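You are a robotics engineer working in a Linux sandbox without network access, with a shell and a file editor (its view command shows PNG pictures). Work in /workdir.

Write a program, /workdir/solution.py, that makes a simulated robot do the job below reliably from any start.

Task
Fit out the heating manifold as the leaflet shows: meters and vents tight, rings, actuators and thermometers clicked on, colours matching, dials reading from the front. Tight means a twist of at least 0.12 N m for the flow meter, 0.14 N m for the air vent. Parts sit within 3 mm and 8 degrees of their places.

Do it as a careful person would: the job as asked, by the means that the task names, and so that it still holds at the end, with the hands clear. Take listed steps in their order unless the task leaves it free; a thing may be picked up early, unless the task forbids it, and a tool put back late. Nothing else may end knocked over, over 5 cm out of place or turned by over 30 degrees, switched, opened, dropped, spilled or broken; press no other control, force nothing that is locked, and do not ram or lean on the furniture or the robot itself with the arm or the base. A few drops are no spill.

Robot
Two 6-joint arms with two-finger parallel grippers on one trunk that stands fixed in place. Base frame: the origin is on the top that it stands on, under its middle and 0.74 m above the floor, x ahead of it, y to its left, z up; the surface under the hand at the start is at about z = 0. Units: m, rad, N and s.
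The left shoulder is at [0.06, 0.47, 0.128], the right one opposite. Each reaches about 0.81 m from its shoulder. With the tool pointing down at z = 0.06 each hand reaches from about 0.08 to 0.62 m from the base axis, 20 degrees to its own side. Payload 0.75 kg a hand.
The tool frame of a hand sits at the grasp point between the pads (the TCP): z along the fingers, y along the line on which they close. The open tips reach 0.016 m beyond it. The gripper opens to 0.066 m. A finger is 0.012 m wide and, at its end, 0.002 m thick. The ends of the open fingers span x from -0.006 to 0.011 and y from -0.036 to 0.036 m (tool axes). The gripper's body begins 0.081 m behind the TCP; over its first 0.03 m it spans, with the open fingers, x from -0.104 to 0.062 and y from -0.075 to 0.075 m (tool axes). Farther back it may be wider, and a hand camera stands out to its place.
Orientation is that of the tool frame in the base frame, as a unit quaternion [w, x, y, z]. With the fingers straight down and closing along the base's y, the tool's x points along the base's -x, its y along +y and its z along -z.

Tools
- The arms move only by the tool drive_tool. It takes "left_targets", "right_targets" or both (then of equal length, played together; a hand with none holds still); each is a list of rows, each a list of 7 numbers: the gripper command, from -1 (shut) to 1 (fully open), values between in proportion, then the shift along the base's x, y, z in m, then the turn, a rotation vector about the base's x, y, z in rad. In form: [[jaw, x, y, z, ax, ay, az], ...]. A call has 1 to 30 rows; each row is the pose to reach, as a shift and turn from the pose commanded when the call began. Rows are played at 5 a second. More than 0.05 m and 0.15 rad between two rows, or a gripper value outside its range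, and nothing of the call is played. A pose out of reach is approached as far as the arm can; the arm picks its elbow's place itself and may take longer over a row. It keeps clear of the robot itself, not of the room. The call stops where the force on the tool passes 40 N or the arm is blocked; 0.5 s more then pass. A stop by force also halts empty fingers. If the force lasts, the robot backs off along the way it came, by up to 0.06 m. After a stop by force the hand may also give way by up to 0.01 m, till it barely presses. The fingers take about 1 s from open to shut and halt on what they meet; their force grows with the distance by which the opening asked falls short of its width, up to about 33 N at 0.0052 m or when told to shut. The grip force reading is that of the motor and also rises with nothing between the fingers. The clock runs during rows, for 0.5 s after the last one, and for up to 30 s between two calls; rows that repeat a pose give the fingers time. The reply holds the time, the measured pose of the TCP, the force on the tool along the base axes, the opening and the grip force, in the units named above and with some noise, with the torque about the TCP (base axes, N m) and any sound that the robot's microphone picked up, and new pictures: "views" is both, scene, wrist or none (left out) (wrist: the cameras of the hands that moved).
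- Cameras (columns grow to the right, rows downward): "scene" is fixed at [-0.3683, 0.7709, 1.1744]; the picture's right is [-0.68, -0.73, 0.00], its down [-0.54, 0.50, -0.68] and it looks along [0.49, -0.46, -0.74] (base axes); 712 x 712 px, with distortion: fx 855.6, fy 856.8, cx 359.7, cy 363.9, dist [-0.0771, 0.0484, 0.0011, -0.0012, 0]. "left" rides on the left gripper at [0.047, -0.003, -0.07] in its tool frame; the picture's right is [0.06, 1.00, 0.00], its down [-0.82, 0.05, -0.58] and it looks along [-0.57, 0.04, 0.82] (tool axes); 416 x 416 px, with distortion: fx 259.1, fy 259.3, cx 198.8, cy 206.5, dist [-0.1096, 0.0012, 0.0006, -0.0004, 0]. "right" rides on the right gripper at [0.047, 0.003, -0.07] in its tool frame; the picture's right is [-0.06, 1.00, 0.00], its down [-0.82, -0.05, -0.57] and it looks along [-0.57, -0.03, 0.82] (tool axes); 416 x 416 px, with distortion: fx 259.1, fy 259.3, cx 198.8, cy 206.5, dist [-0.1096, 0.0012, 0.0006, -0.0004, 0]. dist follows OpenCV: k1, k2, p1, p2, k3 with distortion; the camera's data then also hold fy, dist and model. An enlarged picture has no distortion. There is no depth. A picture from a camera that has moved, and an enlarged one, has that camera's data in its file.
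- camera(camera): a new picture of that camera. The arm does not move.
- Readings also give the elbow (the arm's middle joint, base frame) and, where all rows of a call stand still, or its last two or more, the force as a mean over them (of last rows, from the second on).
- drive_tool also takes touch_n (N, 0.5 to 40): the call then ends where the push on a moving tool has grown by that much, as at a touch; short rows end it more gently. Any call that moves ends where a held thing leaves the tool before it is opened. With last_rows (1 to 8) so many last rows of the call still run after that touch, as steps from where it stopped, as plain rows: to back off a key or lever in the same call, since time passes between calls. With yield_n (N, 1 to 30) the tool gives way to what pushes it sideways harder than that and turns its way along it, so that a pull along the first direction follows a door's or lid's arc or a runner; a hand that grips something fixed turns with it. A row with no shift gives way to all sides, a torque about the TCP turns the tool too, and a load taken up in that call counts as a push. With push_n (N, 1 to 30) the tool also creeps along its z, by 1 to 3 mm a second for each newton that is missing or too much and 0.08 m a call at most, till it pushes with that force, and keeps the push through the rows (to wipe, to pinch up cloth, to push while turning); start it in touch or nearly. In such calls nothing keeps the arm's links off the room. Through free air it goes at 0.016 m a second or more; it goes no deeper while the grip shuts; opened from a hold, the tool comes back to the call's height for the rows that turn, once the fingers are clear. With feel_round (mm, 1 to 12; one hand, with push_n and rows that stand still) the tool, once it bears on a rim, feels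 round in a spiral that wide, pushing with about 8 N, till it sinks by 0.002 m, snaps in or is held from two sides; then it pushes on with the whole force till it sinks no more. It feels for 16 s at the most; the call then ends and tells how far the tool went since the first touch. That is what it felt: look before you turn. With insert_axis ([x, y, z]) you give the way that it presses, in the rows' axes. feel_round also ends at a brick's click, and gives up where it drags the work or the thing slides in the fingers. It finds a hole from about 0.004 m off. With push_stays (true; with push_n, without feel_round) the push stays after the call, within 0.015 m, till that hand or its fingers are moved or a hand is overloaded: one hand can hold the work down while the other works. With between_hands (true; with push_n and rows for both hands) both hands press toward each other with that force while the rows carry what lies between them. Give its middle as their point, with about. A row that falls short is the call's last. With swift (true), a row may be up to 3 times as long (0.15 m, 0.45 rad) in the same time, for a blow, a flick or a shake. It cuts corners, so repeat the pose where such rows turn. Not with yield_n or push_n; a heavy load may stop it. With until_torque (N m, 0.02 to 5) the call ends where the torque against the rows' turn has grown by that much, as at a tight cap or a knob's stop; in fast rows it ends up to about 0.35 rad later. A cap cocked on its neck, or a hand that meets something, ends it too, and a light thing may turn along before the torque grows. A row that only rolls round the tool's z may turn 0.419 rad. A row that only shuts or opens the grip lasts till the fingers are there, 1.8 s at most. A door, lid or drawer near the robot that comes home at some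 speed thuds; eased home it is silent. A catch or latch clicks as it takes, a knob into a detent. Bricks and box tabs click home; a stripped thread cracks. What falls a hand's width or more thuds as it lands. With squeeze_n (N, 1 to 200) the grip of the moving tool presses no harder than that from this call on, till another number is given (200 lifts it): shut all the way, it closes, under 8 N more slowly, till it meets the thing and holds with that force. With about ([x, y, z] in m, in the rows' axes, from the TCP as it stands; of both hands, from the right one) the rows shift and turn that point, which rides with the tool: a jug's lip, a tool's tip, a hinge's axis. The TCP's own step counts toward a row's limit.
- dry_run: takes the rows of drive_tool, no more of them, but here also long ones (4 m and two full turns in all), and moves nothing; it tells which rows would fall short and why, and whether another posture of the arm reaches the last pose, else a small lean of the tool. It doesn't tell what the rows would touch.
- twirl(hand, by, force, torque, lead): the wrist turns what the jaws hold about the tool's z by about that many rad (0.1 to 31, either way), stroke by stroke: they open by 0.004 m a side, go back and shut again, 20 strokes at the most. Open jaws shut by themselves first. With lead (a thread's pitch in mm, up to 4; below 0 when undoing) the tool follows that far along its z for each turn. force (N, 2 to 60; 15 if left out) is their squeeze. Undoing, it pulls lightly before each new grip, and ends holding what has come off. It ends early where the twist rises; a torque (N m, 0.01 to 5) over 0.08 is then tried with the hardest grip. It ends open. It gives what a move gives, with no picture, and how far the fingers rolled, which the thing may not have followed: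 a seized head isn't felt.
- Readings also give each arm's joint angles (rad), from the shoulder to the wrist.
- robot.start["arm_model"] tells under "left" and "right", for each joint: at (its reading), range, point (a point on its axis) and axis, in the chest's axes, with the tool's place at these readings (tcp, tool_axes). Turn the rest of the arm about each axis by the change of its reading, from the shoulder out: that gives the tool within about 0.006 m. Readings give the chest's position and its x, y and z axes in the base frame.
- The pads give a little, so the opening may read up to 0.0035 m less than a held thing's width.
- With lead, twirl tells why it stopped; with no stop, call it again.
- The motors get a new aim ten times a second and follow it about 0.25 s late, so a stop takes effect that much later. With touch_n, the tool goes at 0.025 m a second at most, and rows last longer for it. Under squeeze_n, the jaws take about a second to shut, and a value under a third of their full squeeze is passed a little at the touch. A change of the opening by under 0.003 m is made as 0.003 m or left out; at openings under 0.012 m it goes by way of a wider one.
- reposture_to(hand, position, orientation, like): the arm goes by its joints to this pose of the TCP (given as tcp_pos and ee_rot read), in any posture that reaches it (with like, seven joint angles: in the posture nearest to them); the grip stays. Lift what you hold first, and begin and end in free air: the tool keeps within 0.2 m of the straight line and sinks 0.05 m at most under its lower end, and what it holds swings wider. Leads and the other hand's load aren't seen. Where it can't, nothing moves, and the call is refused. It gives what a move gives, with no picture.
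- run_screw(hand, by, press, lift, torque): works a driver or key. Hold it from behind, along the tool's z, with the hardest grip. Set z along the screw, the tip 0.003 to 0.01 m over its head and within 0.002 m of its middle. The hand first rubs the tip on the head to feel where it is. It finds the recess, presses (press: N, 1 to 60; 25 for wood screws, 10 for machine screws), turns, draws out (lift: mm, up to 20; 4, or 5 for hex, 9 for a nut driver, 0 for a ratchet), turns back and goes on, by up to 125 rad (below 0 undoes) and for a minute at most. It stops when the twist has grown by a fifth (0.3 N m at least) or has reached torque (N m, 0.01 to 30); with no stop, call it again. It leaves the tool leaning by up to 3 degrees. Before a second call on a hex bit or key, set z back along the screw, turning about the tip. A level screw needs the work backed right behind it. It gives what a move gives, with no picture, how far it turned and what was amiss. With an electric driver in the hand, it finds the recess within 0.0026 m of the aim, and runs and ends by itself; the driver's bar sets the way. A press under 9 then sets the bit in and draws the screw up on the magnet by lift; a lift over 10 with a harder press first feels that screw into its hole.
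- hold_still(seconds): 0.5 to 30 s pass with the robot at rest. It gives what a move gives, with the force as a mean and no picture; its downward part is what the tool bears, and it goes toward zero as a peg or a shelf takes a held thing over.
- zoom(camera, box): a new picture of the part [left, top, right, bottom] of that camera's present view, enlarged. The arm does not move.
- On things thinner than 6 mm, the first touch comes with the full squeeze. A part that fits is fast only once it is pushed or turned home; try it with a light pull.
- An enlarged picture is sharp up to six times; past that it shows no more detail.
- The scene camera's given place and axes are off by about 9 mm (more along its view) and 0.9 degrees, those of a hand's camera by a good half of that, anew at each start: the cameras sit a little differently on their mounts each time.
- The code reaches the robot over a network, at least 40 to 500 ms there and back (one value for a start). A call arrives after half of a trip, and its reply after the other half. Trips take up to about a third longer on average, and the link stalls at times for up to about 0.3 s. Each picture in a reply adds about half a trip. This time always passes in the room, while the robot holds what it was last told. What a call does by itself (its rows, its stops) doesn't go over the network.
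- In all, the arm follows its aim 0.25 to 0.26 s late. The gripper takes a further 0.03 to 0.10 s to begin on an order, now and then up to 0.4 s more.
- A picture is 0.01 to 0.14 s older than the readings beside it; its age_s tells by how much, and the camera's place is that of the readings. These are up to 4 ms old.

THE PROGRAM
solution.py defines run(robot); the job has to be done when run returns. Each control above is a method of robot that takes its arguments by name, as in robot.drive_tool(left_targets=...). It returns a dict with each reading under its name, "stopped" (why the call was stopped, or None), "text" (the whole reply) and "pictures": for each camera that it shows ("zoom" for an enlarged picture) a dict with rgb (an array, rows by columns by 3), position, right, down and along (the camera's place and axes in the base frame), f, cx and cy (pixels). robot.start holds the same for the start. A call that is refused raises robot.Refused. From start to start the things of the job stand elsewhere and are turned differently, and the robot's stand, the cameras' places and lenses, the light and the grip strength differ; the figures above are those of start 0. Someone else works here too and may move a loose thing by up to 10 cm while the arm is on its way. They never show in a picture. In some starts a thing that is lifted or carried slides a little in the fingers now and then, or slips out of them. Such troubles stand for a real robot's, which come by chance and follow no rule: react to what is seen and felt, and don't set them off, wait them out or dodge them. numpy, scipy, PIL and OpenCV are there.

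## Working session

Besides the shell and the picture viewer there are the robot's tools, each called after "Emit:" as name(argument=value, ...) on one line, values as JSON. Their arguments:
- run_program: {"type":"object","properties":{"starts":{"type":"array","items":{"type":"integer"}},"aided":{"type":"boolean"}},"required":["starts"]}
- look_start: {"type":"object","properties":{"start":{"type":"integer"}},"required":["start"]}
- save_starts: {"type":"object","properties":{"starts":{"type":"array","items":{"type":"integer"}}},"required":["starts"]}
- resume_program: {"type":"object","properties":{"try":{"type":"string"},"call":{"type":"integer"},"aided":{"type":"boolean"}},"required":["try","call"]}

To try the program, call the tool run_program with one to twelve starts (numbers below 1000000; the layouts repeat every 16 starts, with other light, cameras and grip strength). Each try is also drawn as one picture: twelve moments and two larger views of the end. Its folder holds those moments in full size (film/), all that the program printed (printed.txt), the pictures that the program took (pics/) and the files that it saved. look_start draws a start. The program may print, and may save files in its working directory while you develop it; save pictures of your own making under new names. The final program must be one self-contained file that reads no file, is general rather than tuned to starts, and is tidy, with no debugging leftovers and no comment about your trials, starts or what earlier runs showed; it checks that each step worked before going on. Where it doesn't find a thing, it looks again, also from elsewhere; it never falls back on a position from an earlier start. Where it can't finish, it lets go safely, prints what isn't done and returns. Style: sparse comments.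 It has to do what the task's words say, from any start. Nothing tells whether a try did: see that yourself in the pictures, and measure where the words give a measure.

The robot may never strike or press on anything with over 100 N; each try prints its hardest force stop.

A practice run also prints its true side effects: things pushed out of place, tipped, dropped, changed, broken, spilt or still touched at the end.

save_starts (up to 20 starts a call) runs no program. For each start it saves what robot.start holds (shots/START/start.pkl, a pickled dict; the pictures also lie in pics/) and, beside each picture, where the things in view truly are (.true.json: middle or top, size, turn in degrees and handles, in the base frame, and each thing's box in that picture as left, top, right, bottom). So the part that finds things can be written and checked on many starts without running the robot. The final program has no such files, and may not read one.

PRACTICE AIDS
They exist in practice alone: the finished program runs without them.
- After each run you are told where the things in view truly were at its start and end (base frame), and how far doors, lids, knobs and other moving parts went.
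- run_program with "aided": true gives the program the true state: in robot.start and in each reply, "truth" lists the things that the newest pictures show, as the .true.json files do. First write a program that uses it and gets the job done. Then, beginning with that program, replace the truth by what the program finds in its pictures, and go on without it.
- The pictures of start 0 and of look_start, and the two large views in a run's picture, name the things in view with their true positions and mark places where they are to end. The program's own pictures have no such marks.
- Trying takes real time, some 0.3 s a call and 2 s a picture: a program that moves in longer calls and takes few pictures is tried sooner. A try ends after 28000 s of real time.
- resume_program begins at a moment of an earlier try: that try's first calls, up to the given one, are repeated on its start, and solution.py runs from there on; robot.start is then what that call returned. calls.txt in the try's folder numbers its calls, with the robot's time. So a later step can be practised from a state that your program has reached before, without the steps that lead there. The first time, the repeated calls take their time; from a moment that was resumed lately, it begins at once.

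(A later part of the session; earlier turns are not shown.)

View /workdir/v/a.png

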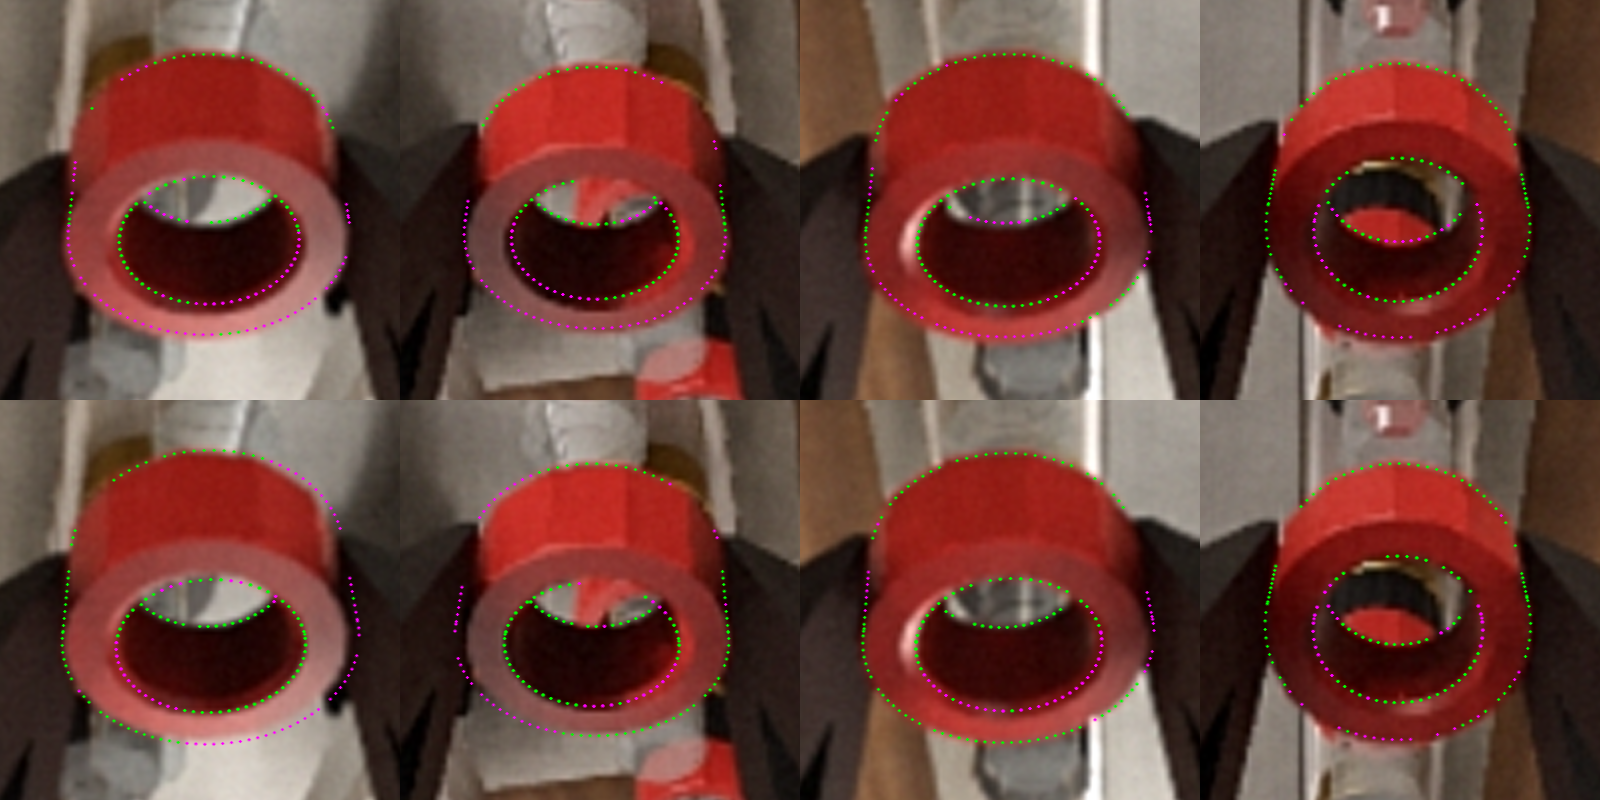

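```bash
cd /workdir && cmp solution.py old/final_063.py && echo same && ls src && wc -l src/*.py solution.py && grep -n "COLLAR" src/*.py
```

```text
same
a_geom.py
b_fit.py
c_models.py
d_arm.py
e_world.py
f_plan.py
g_job.py
   259 src/a_geom.py
   228 src/b_fit.py
   145 src/c_models.py
   402 src/d_arm.py
   369 src/e_world.py
   302 src/f_plan.py
   516 src/g_job.py
  2221 solution.py
  4442 total
src/c_models.py:90:COLLAR = Kind("lock collar", hoop("red", "wine", 7.8, 12.2, 0.7, 11.5),
src/c_models.py:104:KINDS = [METER, VENT, COLLAR, RING, *ACTUATORS.values(), *THERMOMETERS.values()]
src/e_world.py:207:            site(COLLAR, "for " + room, ROW, y, meter)
```

```bash
cd /workdir && grep -n "def check_hold" -A70 src/g_job.py; cat dev/t_hold2.py; cat dev/t_hold.py
```

```text
280:    def check_hold(self, arm, view):
281-        """Measures how the thing lies in the fingers; it may have slid."""
282-        thing, tool = arm.held, arm.pose
283-        thing.pose = tool * arm.hold
284-        bodies, pivot = [thing.body] + self.world.bodies([thing]) + arm.fingers(), tool(EZ * 0.01)
285-        snug = Fit(view, bodies, [0], pivot, freedom([0.0015, 0.0015, 0.0002], 0, thing.pose.R), 2.5).refine()
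286-        slid = Fit(view, bodies, [0], pivot, freedom([0.004, 0.001, 0.004], [0.02, 0.12, 0], tool.R), 2.5)
287-        slid.search((7, 4), 800).refine()
288-        differs = (slid.motion() * thing.pose).minus(snug.motion() * thing.pose)
289-        fit = slid if slid.count > 1.3 * snug.count and (abs(differs[2]) > 0.002 or norm(differs[3:]) > 0.05) else snug
290-        if fit.count < 15 or fit.share < 0.4:
291-            return
292-        thing.pose = fit.motion() * thing.pose
293-        if thing.kind.dial:
294-            self.world.read_dial(view, thing, arm.fingers())
295-        arm.hold = tool.inv() * thing.pose
296-
297-    def deliver(self, site, set_aside=False):
298-        arm = self.active
299-        thing, kind, hold = arm.held, arm.held.kind, arm.hold
300-        plan = Plan(self.world, self.arms, thing, site)
301-        cost, tool = NOWHERE if set_aside or kind is not site.kind else plan.onto_site(arm, hold)
302-        direct = cost < np.inf
303-        if not direct:
304-            cost, tool = plan.onto_table(arm, hold)
305-            if cost == np.inf:
306-                cost, tool = plan.anywhere(arm, hold)
307-            if cost == np.inf:
308-                raise Mishap(f"there is no room to set the {kind.name} down")
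309-        goal = tool * hold
310-        above = Pose([*goal.p[:2], kind.rim if direct else goal.p[2]], goal.R).moved(EZ * 0.016)
311-        self.trying = [tool]
312-        self.travel(arm, above * hold.inv())
313-        self.look(arm, site if direct else None)
314-        if not self.grips(arm, kind):
315-            raise Mishap(f"the {kind.name} has left the fingers")
316-        change = arm.hold.minus(hold)
317-        if norm(change[:3]) > 0.005 or norm(change[3:]) > 0.12:
318-            return
319-        if direct:
320-            self.insert(arm, site, goal)
321-        else:
322-            site.stops.append(goal.p)
323-            self.set_down(arm, goal)
324-
325-    def align(self, arm, pose, tolerance):
326-        """Brings the origin of the held thing to a pose just short of where it will touch."""
327-        tool = pose * arm.hold.inv()
328-        arm.follow([tool], 0.008)
329-        arm.settle(tool, tolerance, arm.hold.p)
330-
331-    def let_go(self, arm, pose):
332-        thing = arm.held
333-        arm.bear(arm.pose)
334-        arm.grip(thing.kind.width + PLAY)
335-        thing.pose, thing.held, thing.range, arm.held = Pose(pose.p, rot(rotvec(pose.R))), False, np.inf, None
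336-        return thing
337-
338-    def set_down(self, arm, goal):
339-        self.align(arm, goal.moved(EZ * 0.003), 0.0015)
340-        arm.follow([goal.moved(EZ * -0.001) * arm.hold.inv()], 0.003, bearing=True)
341-        arm.bear(goal * arm.hold.inv(), 2)
342-        rests = arm.pose * arm.hold
343-        thing = self.let_go(arm, Pose([*rests.p[:2], goal.p[2]], goal.R))
344-        arm.follow([self.hover(arm.pose, thing)], 0.012)
345-        self.look(arm)
346-
347-    def insert(self, arm, site, goal):
348-        kind = site.kind
349-
350-        def tool_at(z):
__name__='x'; exec(open('/workdir/dev/t_hold.py').read())
rows=[]
for f in sorted(sum([glob.glob(f'/workdir/runs/{r}_*/v/*h.pkl') for r in ('047','048','060','064')],[])):
    try: w,v,a=load(f)
    except Exception as e: continue
    th,tool,snug,slid=fits(w,v,a)
    d=(tool.inv()*slid.motion()*th.pose).minus(tool.inv()*snug.motion()*th.pose)
    ray=tool.R.T@unit(th.middle-v.pose.p); dm=tool.R.T@(slid.motion()(th.middle)-snug.motion()(th.middle))
    rows.append((f,th.kind.name.split()[-1],snug.count,snug.share,slid.count,slid.share,dm@ray*1000,np.degrees(norm(d[3:])),P6((tool.inv()*snug.motion()*th.pose).minus(a.hold))[:3],P6((tool.inv()*slid.motion()*th.pose).minus(a.hold))))
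pickle.dump(rows,open('/workdir/dev/holds.pkl','wb'))
for k in sorted({r[1] for r in rows}):
    R=[r for r in rows if r[1]==k]; x=np.array([r[6] for r in R]); q=np.array([r[4]/max(r[2],1) for r in R])
    print(k,len(R),'along sight pct 5,25,50,75,95',np.percentile(x,[5,25,50,75,95]).round(1),'ratio',np.percentile(q,[5,50,90,97,100]).round(2),'snug share',np.median([r[3] for r in R]).round(2))
for r in rows:
    if r[4]>1.25*r[2]: print(r[0][14:],r[1],r[2],r[4],'%.2f along %.1f turn %.1f'%(r[5],r[6],r[7]),r[8],r[9])
exec(open('/workdir/dev/common.py').read())
import os
def fits(w,view,arm):
    thing,tool=arm.held,arm.pose; thing.pose=tool*arm.hold
    bodies,pivot=[thing.body]+w.bodies([thing])+arm.fingers(),tool(EZ*0.01)
    snug=Fit(view,bodies,[0],pivot,freedom([0.0015,0.0015,0.0002],0,thing.pose.R),2.5).refine()
    slid=Fit(view,bodies,[0],pivot,freedom([0.004,0.001,0.004],[0.02,0.12,0],tool.R),2.5); slid.search((7,4),800).refine()
    return thing,tool,snug,slid
if __name__=='__main__':
    ims=[[],[]]
    for run,n in (('064_start9015',855),('064_start9015',910),('064_start9015',828),('064_start9015',1029)):
        w,v,a=load(f'/workdir/runs/{run}/v/{n}h.pkl'); th,tool,*F=fits(w,v,a)
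        for k,f in enumerate(F):
            print(n,f.count,round(f.share,2),P6((tool.inv()*f.motion()*th.pose).minus(a.hold)))
            im=drawfit(f,4); c=(v.project(th.middle)*4).astype(int); ims[k].append(np.pad(im,((200,200),(200,200),(0,0)))[c[1]:c[1]+400,c[0]:c[0]+400])
    cv2.imwrite('/workdir/v/a.png',np.vstack([np.hstack(r) for r in ims])[...,::-1])
```

```bash
cd /workdir && cat src/c_models.py && cat src/b_fit.py && cat dev/common.py
```

```text
# ---------------------------------------------------------------- the things (sizes in mm)

ROW = 42.5
STATIONS = (82.5, 27.5, -27.5, -82.5)
WELL_Y, VENT_Y = 140, -138
PITCH = 2 * MM
ROOMS = ("yellow", "green", "orange", "purple")


def manifold_solids(rooms=ROOMS):
    """Origin on the table between the bars; x towards the supply bar, y towards the ball valves."""
    solids = [box("plate", -97.5, 77.5, -179.8, 210.2, 0, 4)]
    for y, colour in zip(STATIONS, rooms):
        solids += [
            box(colour, -94.3, -76.6, y - 22.9, y + 22.9, 4, 4.2),
            Lathe("brass", [(12.1, 58), (12.1, 69.3), (11.3, 70.1), (0, 70.1)], (ROW, y)),
            prism("brass", polygon(16.3, 6, (-ROW, y)), 58, 61),
            Lathe("brass", [(12.9, 61), (12.9, 72.3), (11.4, 73.8), (5, 73.8), (5, 78), (1.5, 79),
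                            (1.5, 84), (0, 84)], (-ROW, y))]
        solids += [prism("brass", polygon(10.2, 6, (x, y)), 8.5, 25) for x in (-ROW, ROW)]
    for x, colour in ((-ROW, "blue"), (ROW, "red")):
        section = [(x + a * u, 41.5 + b * v) for a in (-1, 1) for b in (-1, 1)
                   for u, v in ((17.5, 14.5), (15.5, 16.5))]
        solids += [
            prism("steel", section, -159, 164, False, (0, 2, 1)),
            Lathe("brass", [(11.4, 58), (11.4, 69.2), (10.6, 70), (0, 70)], (x, VENT_Y)),
            Lathe("brass", [(8.6, 58), (8.6, 81.8), (8, 82.4), (0, 82.4)], (x, WELL_Y)),
            box(colour, x - 19.3, x + 19.3, 181.6, 192.9, 65.5, 70.9),
            prism("brass", polygon(14.2, 6, (x, 42.3)), -167.7, -159, order=(0, 2, 1)),
            prism("brass", polygon(14.6, 8, (x, 42.3)), 164, 204.8, order=(0, 2, 1))]
        solids += [box("black", x - 19.3, x + 19.3, y - 7, y + 7, 4, 25) for y in (-111.2, 113)]
    return solids


TRAY = [box("tray", -55, 55, -105, 105, 0, 28)]
TRAY_TOP = 28 * MM
SLOTS = [np.array([x, 53 * (k - 1.5), 0]) * MM for x in (-30, 30) for k in range(4)]
EASEL = [prism("plate", [(0, 2), (3, 1), (151, 257), (148, 258)], -213, 213, order=(0, 2, 1)),
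         box("plate", 0, 192, -213, 213, 0, 2)]
EASEL_BULK = [prism("black", [(-3, 0), (148, 260), (195, 0)], -215, 215, False, (0, 2, 1))]
TRUNK = [prism("black", polygon(56, 12), 0, 90, False), prism("black", polygon(30, 8), 90, 900, False)]
ARM_BASE = [prism("black", polygon(108, 8, phase=np.pi / 8), 0, 14, False),
            prism("black", polygon(68, 12), 14, 175, False)]


class Kind:
    """A sort of part, upright on its origin.

    grip is the height of the fingertips and width their distance. Its marks are the stuffs by which it is
    spotted, with their heights. stem is how deep it stands in the tray, and tilts are the ways in which
    it can rest on the table. rim, entered and seat are the heights of its origin on the manifold where it
    meets its place, where it stops sliding in, and where it ends. A push fit is pressed with the fingers
    at the distance press.
    """

    def __init__(self, name, solids, count, marks, tilts, height, grip, width, rim, entered, seat, stem=0, press=0):
        self.name, self.solids, self.count, self.tilts = name, solids, count, np.radians(tilts)
        self.marks = [(STUFF.index(stuff), z * MM) for stuff, z in marks.items()]
        self.height, self.grip, self.width = height * MM, grip * MM, width * MM
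        self.rim, self.entered, self.seat = rim * MM, entered * MM, seat * MM
        self.stem, self.press = stem * MM, press * MM
        self.threaded, self.dial = bool(stem and not press), bool(stem and press)
        self.corners = np.concatenate([solid.corners for solid in solids])
        self.radius = np.hypot(self.height, self.width) / 2
        self.side = self.tilts[self.tilts > 0][0]
        self.top = self.corners[np.hypot(*self.corners[:, :2].T) > self.press / 2, 2].max()

    def resting(self, R, level=0.0):
        """The height of its origin when it rests on a level, turned that way."""
        return level - (self.corners @ R[2]).min()


def hoop(outer, inner, bore, radius, low, high):
    return [Lathe(outer, [(bore, low), (radius, low), (radius, high), (bore, high)]),
            Lathe(inner, [(bore, high), (bore, low)])]


METER = Kind("flow meter", [
    Lathe("bronze", [(0, 0), (7.5, 0), (7.5, 10)]),
    Lathe("black", [(7.5, 10), (12.3, 10), (12.3, 23.8), (7.05, 23.8)]),
    Lathe("glass", [(7.05, 23.8), (7.05, 62), (5, 64), (0, 64)])],
    4, {"black": 19}, (0, 94), height=64, grip=14, width=25, rim=70, entered=66, seat=60, stem=10)
VENT = Kind("air vent", [
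    Lathe("bronze", [(0, 0), (7, 0), (7, 10), (11.3, 10), (11.3, 15.4), (13.6, 15.9), (13.9, 49.5), (13.3, 50.5),
                     (4.1, 50.5)]),
    Lathe("black", [(4.1, 50.5), (4.1, 58), (0, 58)])],
    2, {"bronze": 36}, (0, 90), height=58, grip=30, width=28, rim=70, entered=64, seat=60, stem=10)
COLLAR = Kind("lock collar", hoop("red", "wine", 7.8, 12.2, 0.7, 11.5),
              4, {"red": 8}, (0, 90), height=12, grip=3, width=25, rim=124, entered=84, seat=84)
RING = Kind("adapter ring", hoop("grey", "black", 13.7, 17.6, 0.7, 11),
            4, {"grey": 9}, (0, 90), height=12, grip=3, width=35, rim=74, entered=64, seat=62, press=29)
ACTUATORS = {colour: Kind(colour + " actuator", [
    Lathe("white", [(7, 8), (18.5, 8), (18.5, 0), (21, 0), (21, 42)]), Lathe("grey", [(7, 8), (0, 8)]),
    Lathe(colour, [(21, 42), (21, 46.6), (17.5, 50), (8, 50)]), Lathe("white", [(8, 50), (8, 51.6), (0, 51.6)])],
    1, {colour: 47, "white": 14}, (0, 90, 180), height=52, grip=28, width=42, rim=74, entered=68, seat=66, press=24)
    for colour in ROOMS}
THERMOMETERS = {colour: Kind(colour + " thermometer", [
    Lathe("steel", [(0, 0), (3, 0), (3, 21)]), Lathe("dial", [(17.3, 33.8), (0, 33.8)]),
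    Lathe(colour, [(3, 21), (19.4, 21), (19.4, 32.8), (18.4, 33.8), (17.3, 33.8)])],
    1, {colour: 28}, (52, 90, 180), height=34, grip=24, width=39, rim=82.4, entered=74, seat=61.4, stem=21, press=32)
    for colour in ("red", "blue")}
KINDS = [METER, VENT, COLLAR, RING, *ACTUATORS.values(), *THERMOMETERS.values()]


def dial_print():
    """The print on a dial at ten pixels to the mm, with the top of its scale up."""
    def at(radius, degrees):
        return np.round(180 + 10 * radius * (rot(EZ * np.radians(degrees)) @ -EY)[:2]).astype(int)

    face, font = np.zeros((360, 360), np.uint8), cv2.FONT_HERSHEY_SIMPLEX
    for degrees in range(-120, 121, 15):
        cv2.line(face, at(14.3 if degrees % 60 else 13.2, degrees), at(16.3, degrees), 255, 4)
    for text, degrees, size in [(str(40 + d // 3), d, 1.4) for d in range(-120, 121, 60)] + [("'C", 180, 2.2)]:
        width, height = cv2.getTextSize(text, font, size, 1)[0]
        cv2.putText(face, text, at(9.5, degrees) + (-width // 2, height // 2), font, size, 255, int(3 * size))
    cv2.line(face, at(0, 0), at(15, -60), 255, 7)
    return cv2.GaussianBlur(face.astype(np.float32), (0, 0), 4)


DIAL_PRINT = dial_print()


def finger_solids(side):
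    """One finger in the tool's axes, measured from its tip's inner face."""
    tip = [(8.7, 0, 16.9), (-1.5, 0, 16.8), (-27.4, 7.15, -55), (18.5, 6.4, -36), (18.9, 24.5, -36),
           (-20.6, 24.5, -36)]
    knuckle = [(x, y, z) for y in (5, 34) for x, z in ((19, -35), (27, -42), (31, -54), (31, -75), (-30, -75),
                                                        (-29, -55))]
    return [Hull("black", np.array(tip) * (1, side, 1)), Hull("black", np.array(knuckle) * (1, side, 1), False)]


TIP = 16.5 * MM
FINGERS = {side: finger_solids(side) for side in (-1, 1)}
FINGER_SKIN = np.concatenate([skin(solid, spacing * MM) for solid, spacing in zip(
    FINGERS[1] + [box("black", -4, 10.5, 0, 3, 8, 16.5)], (9, 12, 6))])
PALM_SKIN = np.concatenate([skin(box("black", -104, 62, -75, 75, -86, -81), 13 * MM),
                            skin(box("black", -104, 62, -75, 75, -150, -110), 45 * MM),
                            skin(box("black", 30, 62, -20, 20, -81, -62), 14 * MM)])


def hand_skin(opening):
    finger = FINGER_SKIN + EY * opening / 2
    return np.r_[finger, finger * (1, -1, 1), PALM_SKIN]


# ---------------------------------------------------------------- fitting solids to pictures

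# Each stuff's colour in shade and in light, and the scatter of its log red/green and green/blue.
COLOURS = {
    "wood": ((66, 42, 26), (150, 112, 84), 0.045, 0.06),
    "tray": ((57, 35, 14), (179, 137, 88), 0.04, 0.07),
    "plate": ((90, 84, 75), (215, 207, 198), 0.035, 0.05),
    "steel": ((75, 65, 54), (205, 199, 194), 0.04, 0.06),
    "brass": ((67, 41, 11), (222, 193, 118), 0.05, 0.14),
    "bronze": ((45, 23, 2), (175, 134, 56), 0.06, 0.17),
    "black": ((8, 5, 2), (54, 48, 41), 0.09, 0.12),
    "grey": ((42, 36, 31), (145, 136, 128), 0.04, 0.05),
    "white": ((88, 74, 60), (220, 212, 205), 0.04, 0.05),
    "dial": ((167, 157, 149), (245, 236, 234), 0.05, 0.05),
    "glass": ((56, 43, 38), (148, 118, 104), 0.15, 0.07),
    "red": ((62, 8, 4), (190, 65, 57), 0.22, 0.12),
    "wine": ((22, 0, 0), (75, 11, 9), 0.23, 0.06),
    "blue": ((21, 29, 49), (92, 125, 174), 0.17, 0.12),
    "yellow": ((110, 87, 22), (235, 210, 85), 0.05, 0.15),
    "green": ((28, 62, 26), (94, 140, 93), 0.13, 0.08),
    "orange": ((130, 62, 24), (220, 142, 85), 0.08, 0.13),
    "purple": ((58, 35, 72), (134, 100, 156), 0.07, 0.12),
}
STUFF = list(COLOURS)


def features(rgb):
    log = np.log(np.asarray(rgb, np.float32) + 10)
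    return np.stack([log.mean(-1), log[..., 0] - log[..., 1], log[..., 1] - log[..., 2]], -1)


SHADE, LIGHT = (features([row[k] for row in COLOURS.values()]) for k in (0, 1))
MEAN, TREND = (LIGHT + SHADE) / 2, (LIGHT - SHADE) / 3
SCATTER = np.array([(0, *row[2:]) for row in COLOURS.values()], np.float32)
SPREAD = np.hypot(TREND, SCATTER)
UNKNOWN = 2.0


def colour_cast(view):
    """The log of the gains that would give the table's wood its usual colour in this picture."""
    wood, some = np.array([108, 76, 53]), view.smooth[::4, ::4].reshape(-1, 3)
    near = some[np.all(np.abs(features(some) - features(wood)) < (0.7, 0.11, 0.14), -1)]
    shift = np.median(np.log(wood / near), 0) if len(near) > 200 else np.zeros(3)
    return shift - 0.4 * shift.mean()


class Patch:
    """The colours at some pixels, set against what the known bodies would show there."""

    def __init__(self, view, bodies, uv, area=1.0):
        u, v = np.clip(np.round(uv).astype(int), 0, view.size - 1).T
        self.eye, self.rays, self.seen, self.area = view.pose.p, view.rays(uv), view.free(uv, 0), area
        self.depth, self.stuff, self.owner = cast(bodies, self.eye, self.rays)
        off = features(view.smooth[v, u] * np.exp(np.median(view.casts, 0)))[:, None] - MEAN
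        light = off[..., 0] / TREND[:, 0]
        oddness = light ** 2 + sum(((off[..., k] - light * TREND[:, k]) / SCATTER[:, k]) ** 2 for k in (1, 2))
        self.misfit = np.minimum(oddness / 2 + np.log(TREND[:, 0] * SCATTER[:, 1:].prod(1)), UNKNOWN)

    def gain(self, body):
        """How much better a body explains the colours: in all, for each pixel, and the share of it in sight."""
        depth, stuff, owner = cast([body], self.eye, self.rays)
        shown = np.flatnonzero((owner == 0) & (depth < self.depth) & self.seen)
        total = np.clip(self.misfit[shown, self.stuff[shown]] - self.misfit[shown, stuff[shown]], -3, 3).sum()
        return total * self.area, total / max(len(shown), 1), len(shown) / max(np.sum(owner == 0), 1)


def patch_around(view, bodies, point, radius, steps=40):
    reach = np.linspace(-1, 1, steps) * 1.25 * radius * view.f[0] / max((point - view.pose.p) @ view.pose.axis, 0.03)
    grid = np.stack(np.meshgrid(reach, reach), -1).reshape(-1, 2)
    return Patch(view, bodies, view.project(point) + grid, (reach[1] - reach[0]) ** 2)


class Outline:
    """The points where the chosen bodies show a clean edge between two stuffs."""

    def __init__(self, view, bodies, chosen, step=3.0, gap=2.0, margin=3):
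        eye = view.pose.p
        points, tangents, source = [], [], []
        for k in chosen:
            solids, pose = bodies[k]
            local = pose.inv()(eye)
            for solid in solids:
                spacing = step * norm(local - solid.middle) / view.f[0]
                for p, t in solid.curves(local, spacing):
                    points.append(pose(p))
                    tangents.append(t @ pose.R.T)
                    source.append(np.full(len(p), k))
        points, tangents, source = map(np.concatenate, (points, tangents, source))
        uv = view.project(points)
        along = view.project(points + 1e-5 * tangents) - uv
        length = np.linalg.norm(along, axis=1)
        normal = np.c_[along[:, 1], -along[:, 0]] / np.maximum(length, 1e-12)[:, None]
        ahead = (points - eye) @ view.pose.axis > 0.5 * np.linalg.norm(points - eye, axis=1)
        keep = np.flatnonzero(ahead & (length > 1e-9) & (view.free(uv, margin) if margin > 0
                                                         else view.inside(uv, margin)))

        def both_sides(width):
            probes = np.r_[uv[keep] - width * normal[keep], uv[keep] + width * normal[keep]]
            return [a.reshape(2, -1) for a in cast(bodies, eye, view.rays(probes))]

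        depth, stuff, _ = both_sides(0.08)
        miss = np.abs(depth.min(0) - np.linalg.norm(points[keep] - eye, axis=1))
        good = (stuff[0] != stuff[1]) & (miss < 0.002 + 0.01 * depth.min(0))
        keep, stuff = keep[good], stuff[:, good]
        change = MEAN[stuff[1]] - MEAN[stuff[0]]
        weight = change / (SPREAD[stuff[0]] ** 2 + SPREAD[stuff[1]] ** 2)
        contrast = np.sum(weight * change, 1)
        good = (both_sides(gap)[1] == stuff).all(0) & (contrast > 3)
        keep = keep[good]
        self.points, self.normal, self.source = points[keep], normal[keep], source[keep]
        self.stuff = stuff[:, good]
        self.weight = weight[good] / contrast[good, None]

    def __len__(self):
        return len(self.points)

    def measure(self, view, uv, reach):
        """How far along its normal each edge lies in the picture, and how strong it is (1: as expected)."""
        s = np.arange(-int(2 * reach) - 5, int(2 * reach) + 6) / 2
        rgb = view.sample(uv[:, None] + s[None, :, None] * self.normal[:, None])
        level = ndimage.gaussian_filter1d(np.einsum("nsk,nk->ns", features(rgb), self.weight), 1.0, axis=1)
        rise = level[:, 8:-2] - level[:, 2:-8]
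        best = (np.minimum(rise, 0.9) + 0.1 * rise - 0.2 * (s[5:-5] / reach) ** 2).argmax(1)
        row = np.arange(len(best))
        window = rgb[row[:, None], best[:, None] + np.arange(11)]
        before = window[:, :2].mean(1)
        change = window[:, -2:].mean(1) - before
        share = np.einsum("nsk,nk->ns", window - before[:, None], change)
        share = np.clip(share / np.maximum((change ** 2).sum(1), 1)[:, None], 0, 1)
        return s[best + 5] + (0.5 - share[:, 1:-1].mean(1)) * 4.5, rise[row, best]


class Fit:
    """Moves some bodies together, about a pivot, until their outline lies on the picture's edges.

    freedom has one row (shift, turn) for each way in which they may move, one sigma long.
    """

    def __init__(self, view, bodies, chosen, pivot, freedom, step=3.0):
        self.view, self.bodies, self.chosen, self.step = view, bodies, list(chosen), step
        self.pivot, self.freedom = np.array(pivot, float), np.array(freedom, float)
        self.x = np.zeros(len(self.freedom))
        self.covariance = np.eye(len(self.x))
        self.count, self.share = 0, 0.0

    def motion(self, x=None):
        twist = (self.x if x is None else x) @ self.freedom
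        R = rot(twist[3:])
        return Pose(self.pivot + twist[:3] - R @ self.pivot, R)

    def outline(self, step, **options):
        move = self.motion()
        bodies = [(solids, move * pose if k in self.chosen else pose)
                  for k, (solids, pose) in enumerate(self.bodies)]
        edges = Outline(self.view, bodies, self.chosen, step, **options)
        edges.rest = move.inv()(edges.points)
        return edges

    def flow(self, edges):
        uv = self.view.project(self.motion()(edges.rest))
        return uv, np.stack([(self.view.project(self.motion(self.x + 1e-4 * e)(edges.rest)) - uv) / 1e-4
                             for e in np.eye(len(self.x))], -1)

    def search(self, widths=(7, 4), tries=2500):
        """Random search through the freedom, for a start that is many pixels off."""
        rng = np.random.default_rng(0)
        edges = self.outline(self.step * 1.5, margin=-15)
        if len(edges) < 8:
            return self
        some = rng.permutation(len(edges))[:260]
        uv, flow = (a[some] for a in self.flow(edges))
        normal, weight = edges.normal[some], edges.weight[some].astype(np.float32)
        metric = np.einsum("nik,nil->kl", flow, flow) / len(uv)
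        trials = rng.normal(size=(tries, len(self.x))) * 1.3 - self.x
        trials[0] = 0
        size = self.view.size
        for width in widths:
            blurred = features(cv2.GaussianBlur(self.view.image, (0, 0), width / 2.5))
            jitter = np.linalg.cholesky(np.linalg.inv(metric * len(self.x) / width ** 2 + 4 * np.eye(len(self.x))))
            for _ in range(2):
                at = uv + np.einsum("nik,tk->tni", flow, trials)
                rise, seen = 0, True
                for side in (-1, 1):
                    ij = np.round(at + side * 0.55 * width * normal).astype(np.int32)
                    u, v = np.clip(ij[..., 0], 0, size[0] - 1), np.clip(ij[..., 1], 0, size[1] - 1)
                    seen = seen & (u == ij[..., 0]) & (v == ij[..., 1]) & ~self.view.blocked[v, u]
                    rise = rise + side * np.einsum("tnk,nk->tn", blurred[v, u], weight)
                score = np.where(seen, np.clip(rise, -0.6, 0.6), 0.08).mean(1)
                score -= 0.004 * np.sum((trials + self.x) ** 2, 1)
                top = trials[np.argsort(-score)[:20]]
                children = np.repeat(top, max(tries // 80, 4), 0)
                trials = np.r_[top, children + rng.normal(size=children.shape) @ jitter.T * 0.8]
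        self.x = self.x + top[0]
        return self

    def refine(self, reaches=(4, 2.5, 1.5)):
        edges = None
        for reach in reaches:
            if edges is None or drift > 0.7:
                edges, drift = self.outline(self.step), 0.0
            self.count, self.share = 0, 0.0
            if len(edges) < 8:
                return self
            uv, flow = self.flow(edges)
            offset, strength = edges.measure(self.view, uv, reach)
            slope = np.einsum("nik,ni->nk", flow, edges.normal)
            trust = np.clip((strength - 0.15) / 0.25, 0, 1)
            change = np.zeros(len(self.x))
            for k in range(8):
                scale = max(reach * 0.7 ** k, 0.3 * reach, 0.55)
                weight = trust / (1 + ((offset - slope @ change) / scale) ** 2) ** 2 / 0.8 ** 2
                normal = slope.T @ (slope * weight[:, None]) + np.eye(len(self.x))
                change = np.linalg.solve(normal, slope.T @ (weight * offset) - self.x)
            self.x = self.x + change
            drift += np.abs(slope @ change).mean()
            self.edges, self.covariance = edges, np.linalg.inv(normal)
            self.hits = (strength > 0.22) & (np.abs(offset - slope @ change) < 0.9)
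            self.count, self.share = int(self.hits.sum()), float(self.hits.mean())
        return self


def freedom(shift, turn=(0, 0, 0), frame=None):
    """Rows of a Fit's freedom from the sigmas along and about the axes of a frame."""
    frame = np.eye(3) if frame is None else frame
    sigmas = np.r_[np.broadcast_to(shift, 3), np.broadcast_to(turn, 3)]
    return (np.kron(np.eye(2), frame.T) * sigmas[:, None])[sigmas > 0]
import sys,pickle,json,glob,time; sys.path.insert(0,'/workdir/dev')
for _f in sorted(glob.glob('/workdir/src/[a-y]_*.py')): exec(compile(open(_f).read(),_f,'exec'))
from sheet import sheet
exec(open('/workdir/dev/devutil.py').read())
def loadpic(base):
    p=json.load(open(base+'.json')); p['rgb']=cv2.imread(base+'.png')[:,:,::-1].copy(); return p
exec(open('/workdir/dev/harness.py').read())
def loadcalls(run):
    st,calls=pickle.load(open(f'/workdir/runs/{run}/calls.pkl','rb')); return unpack(st),calls
```

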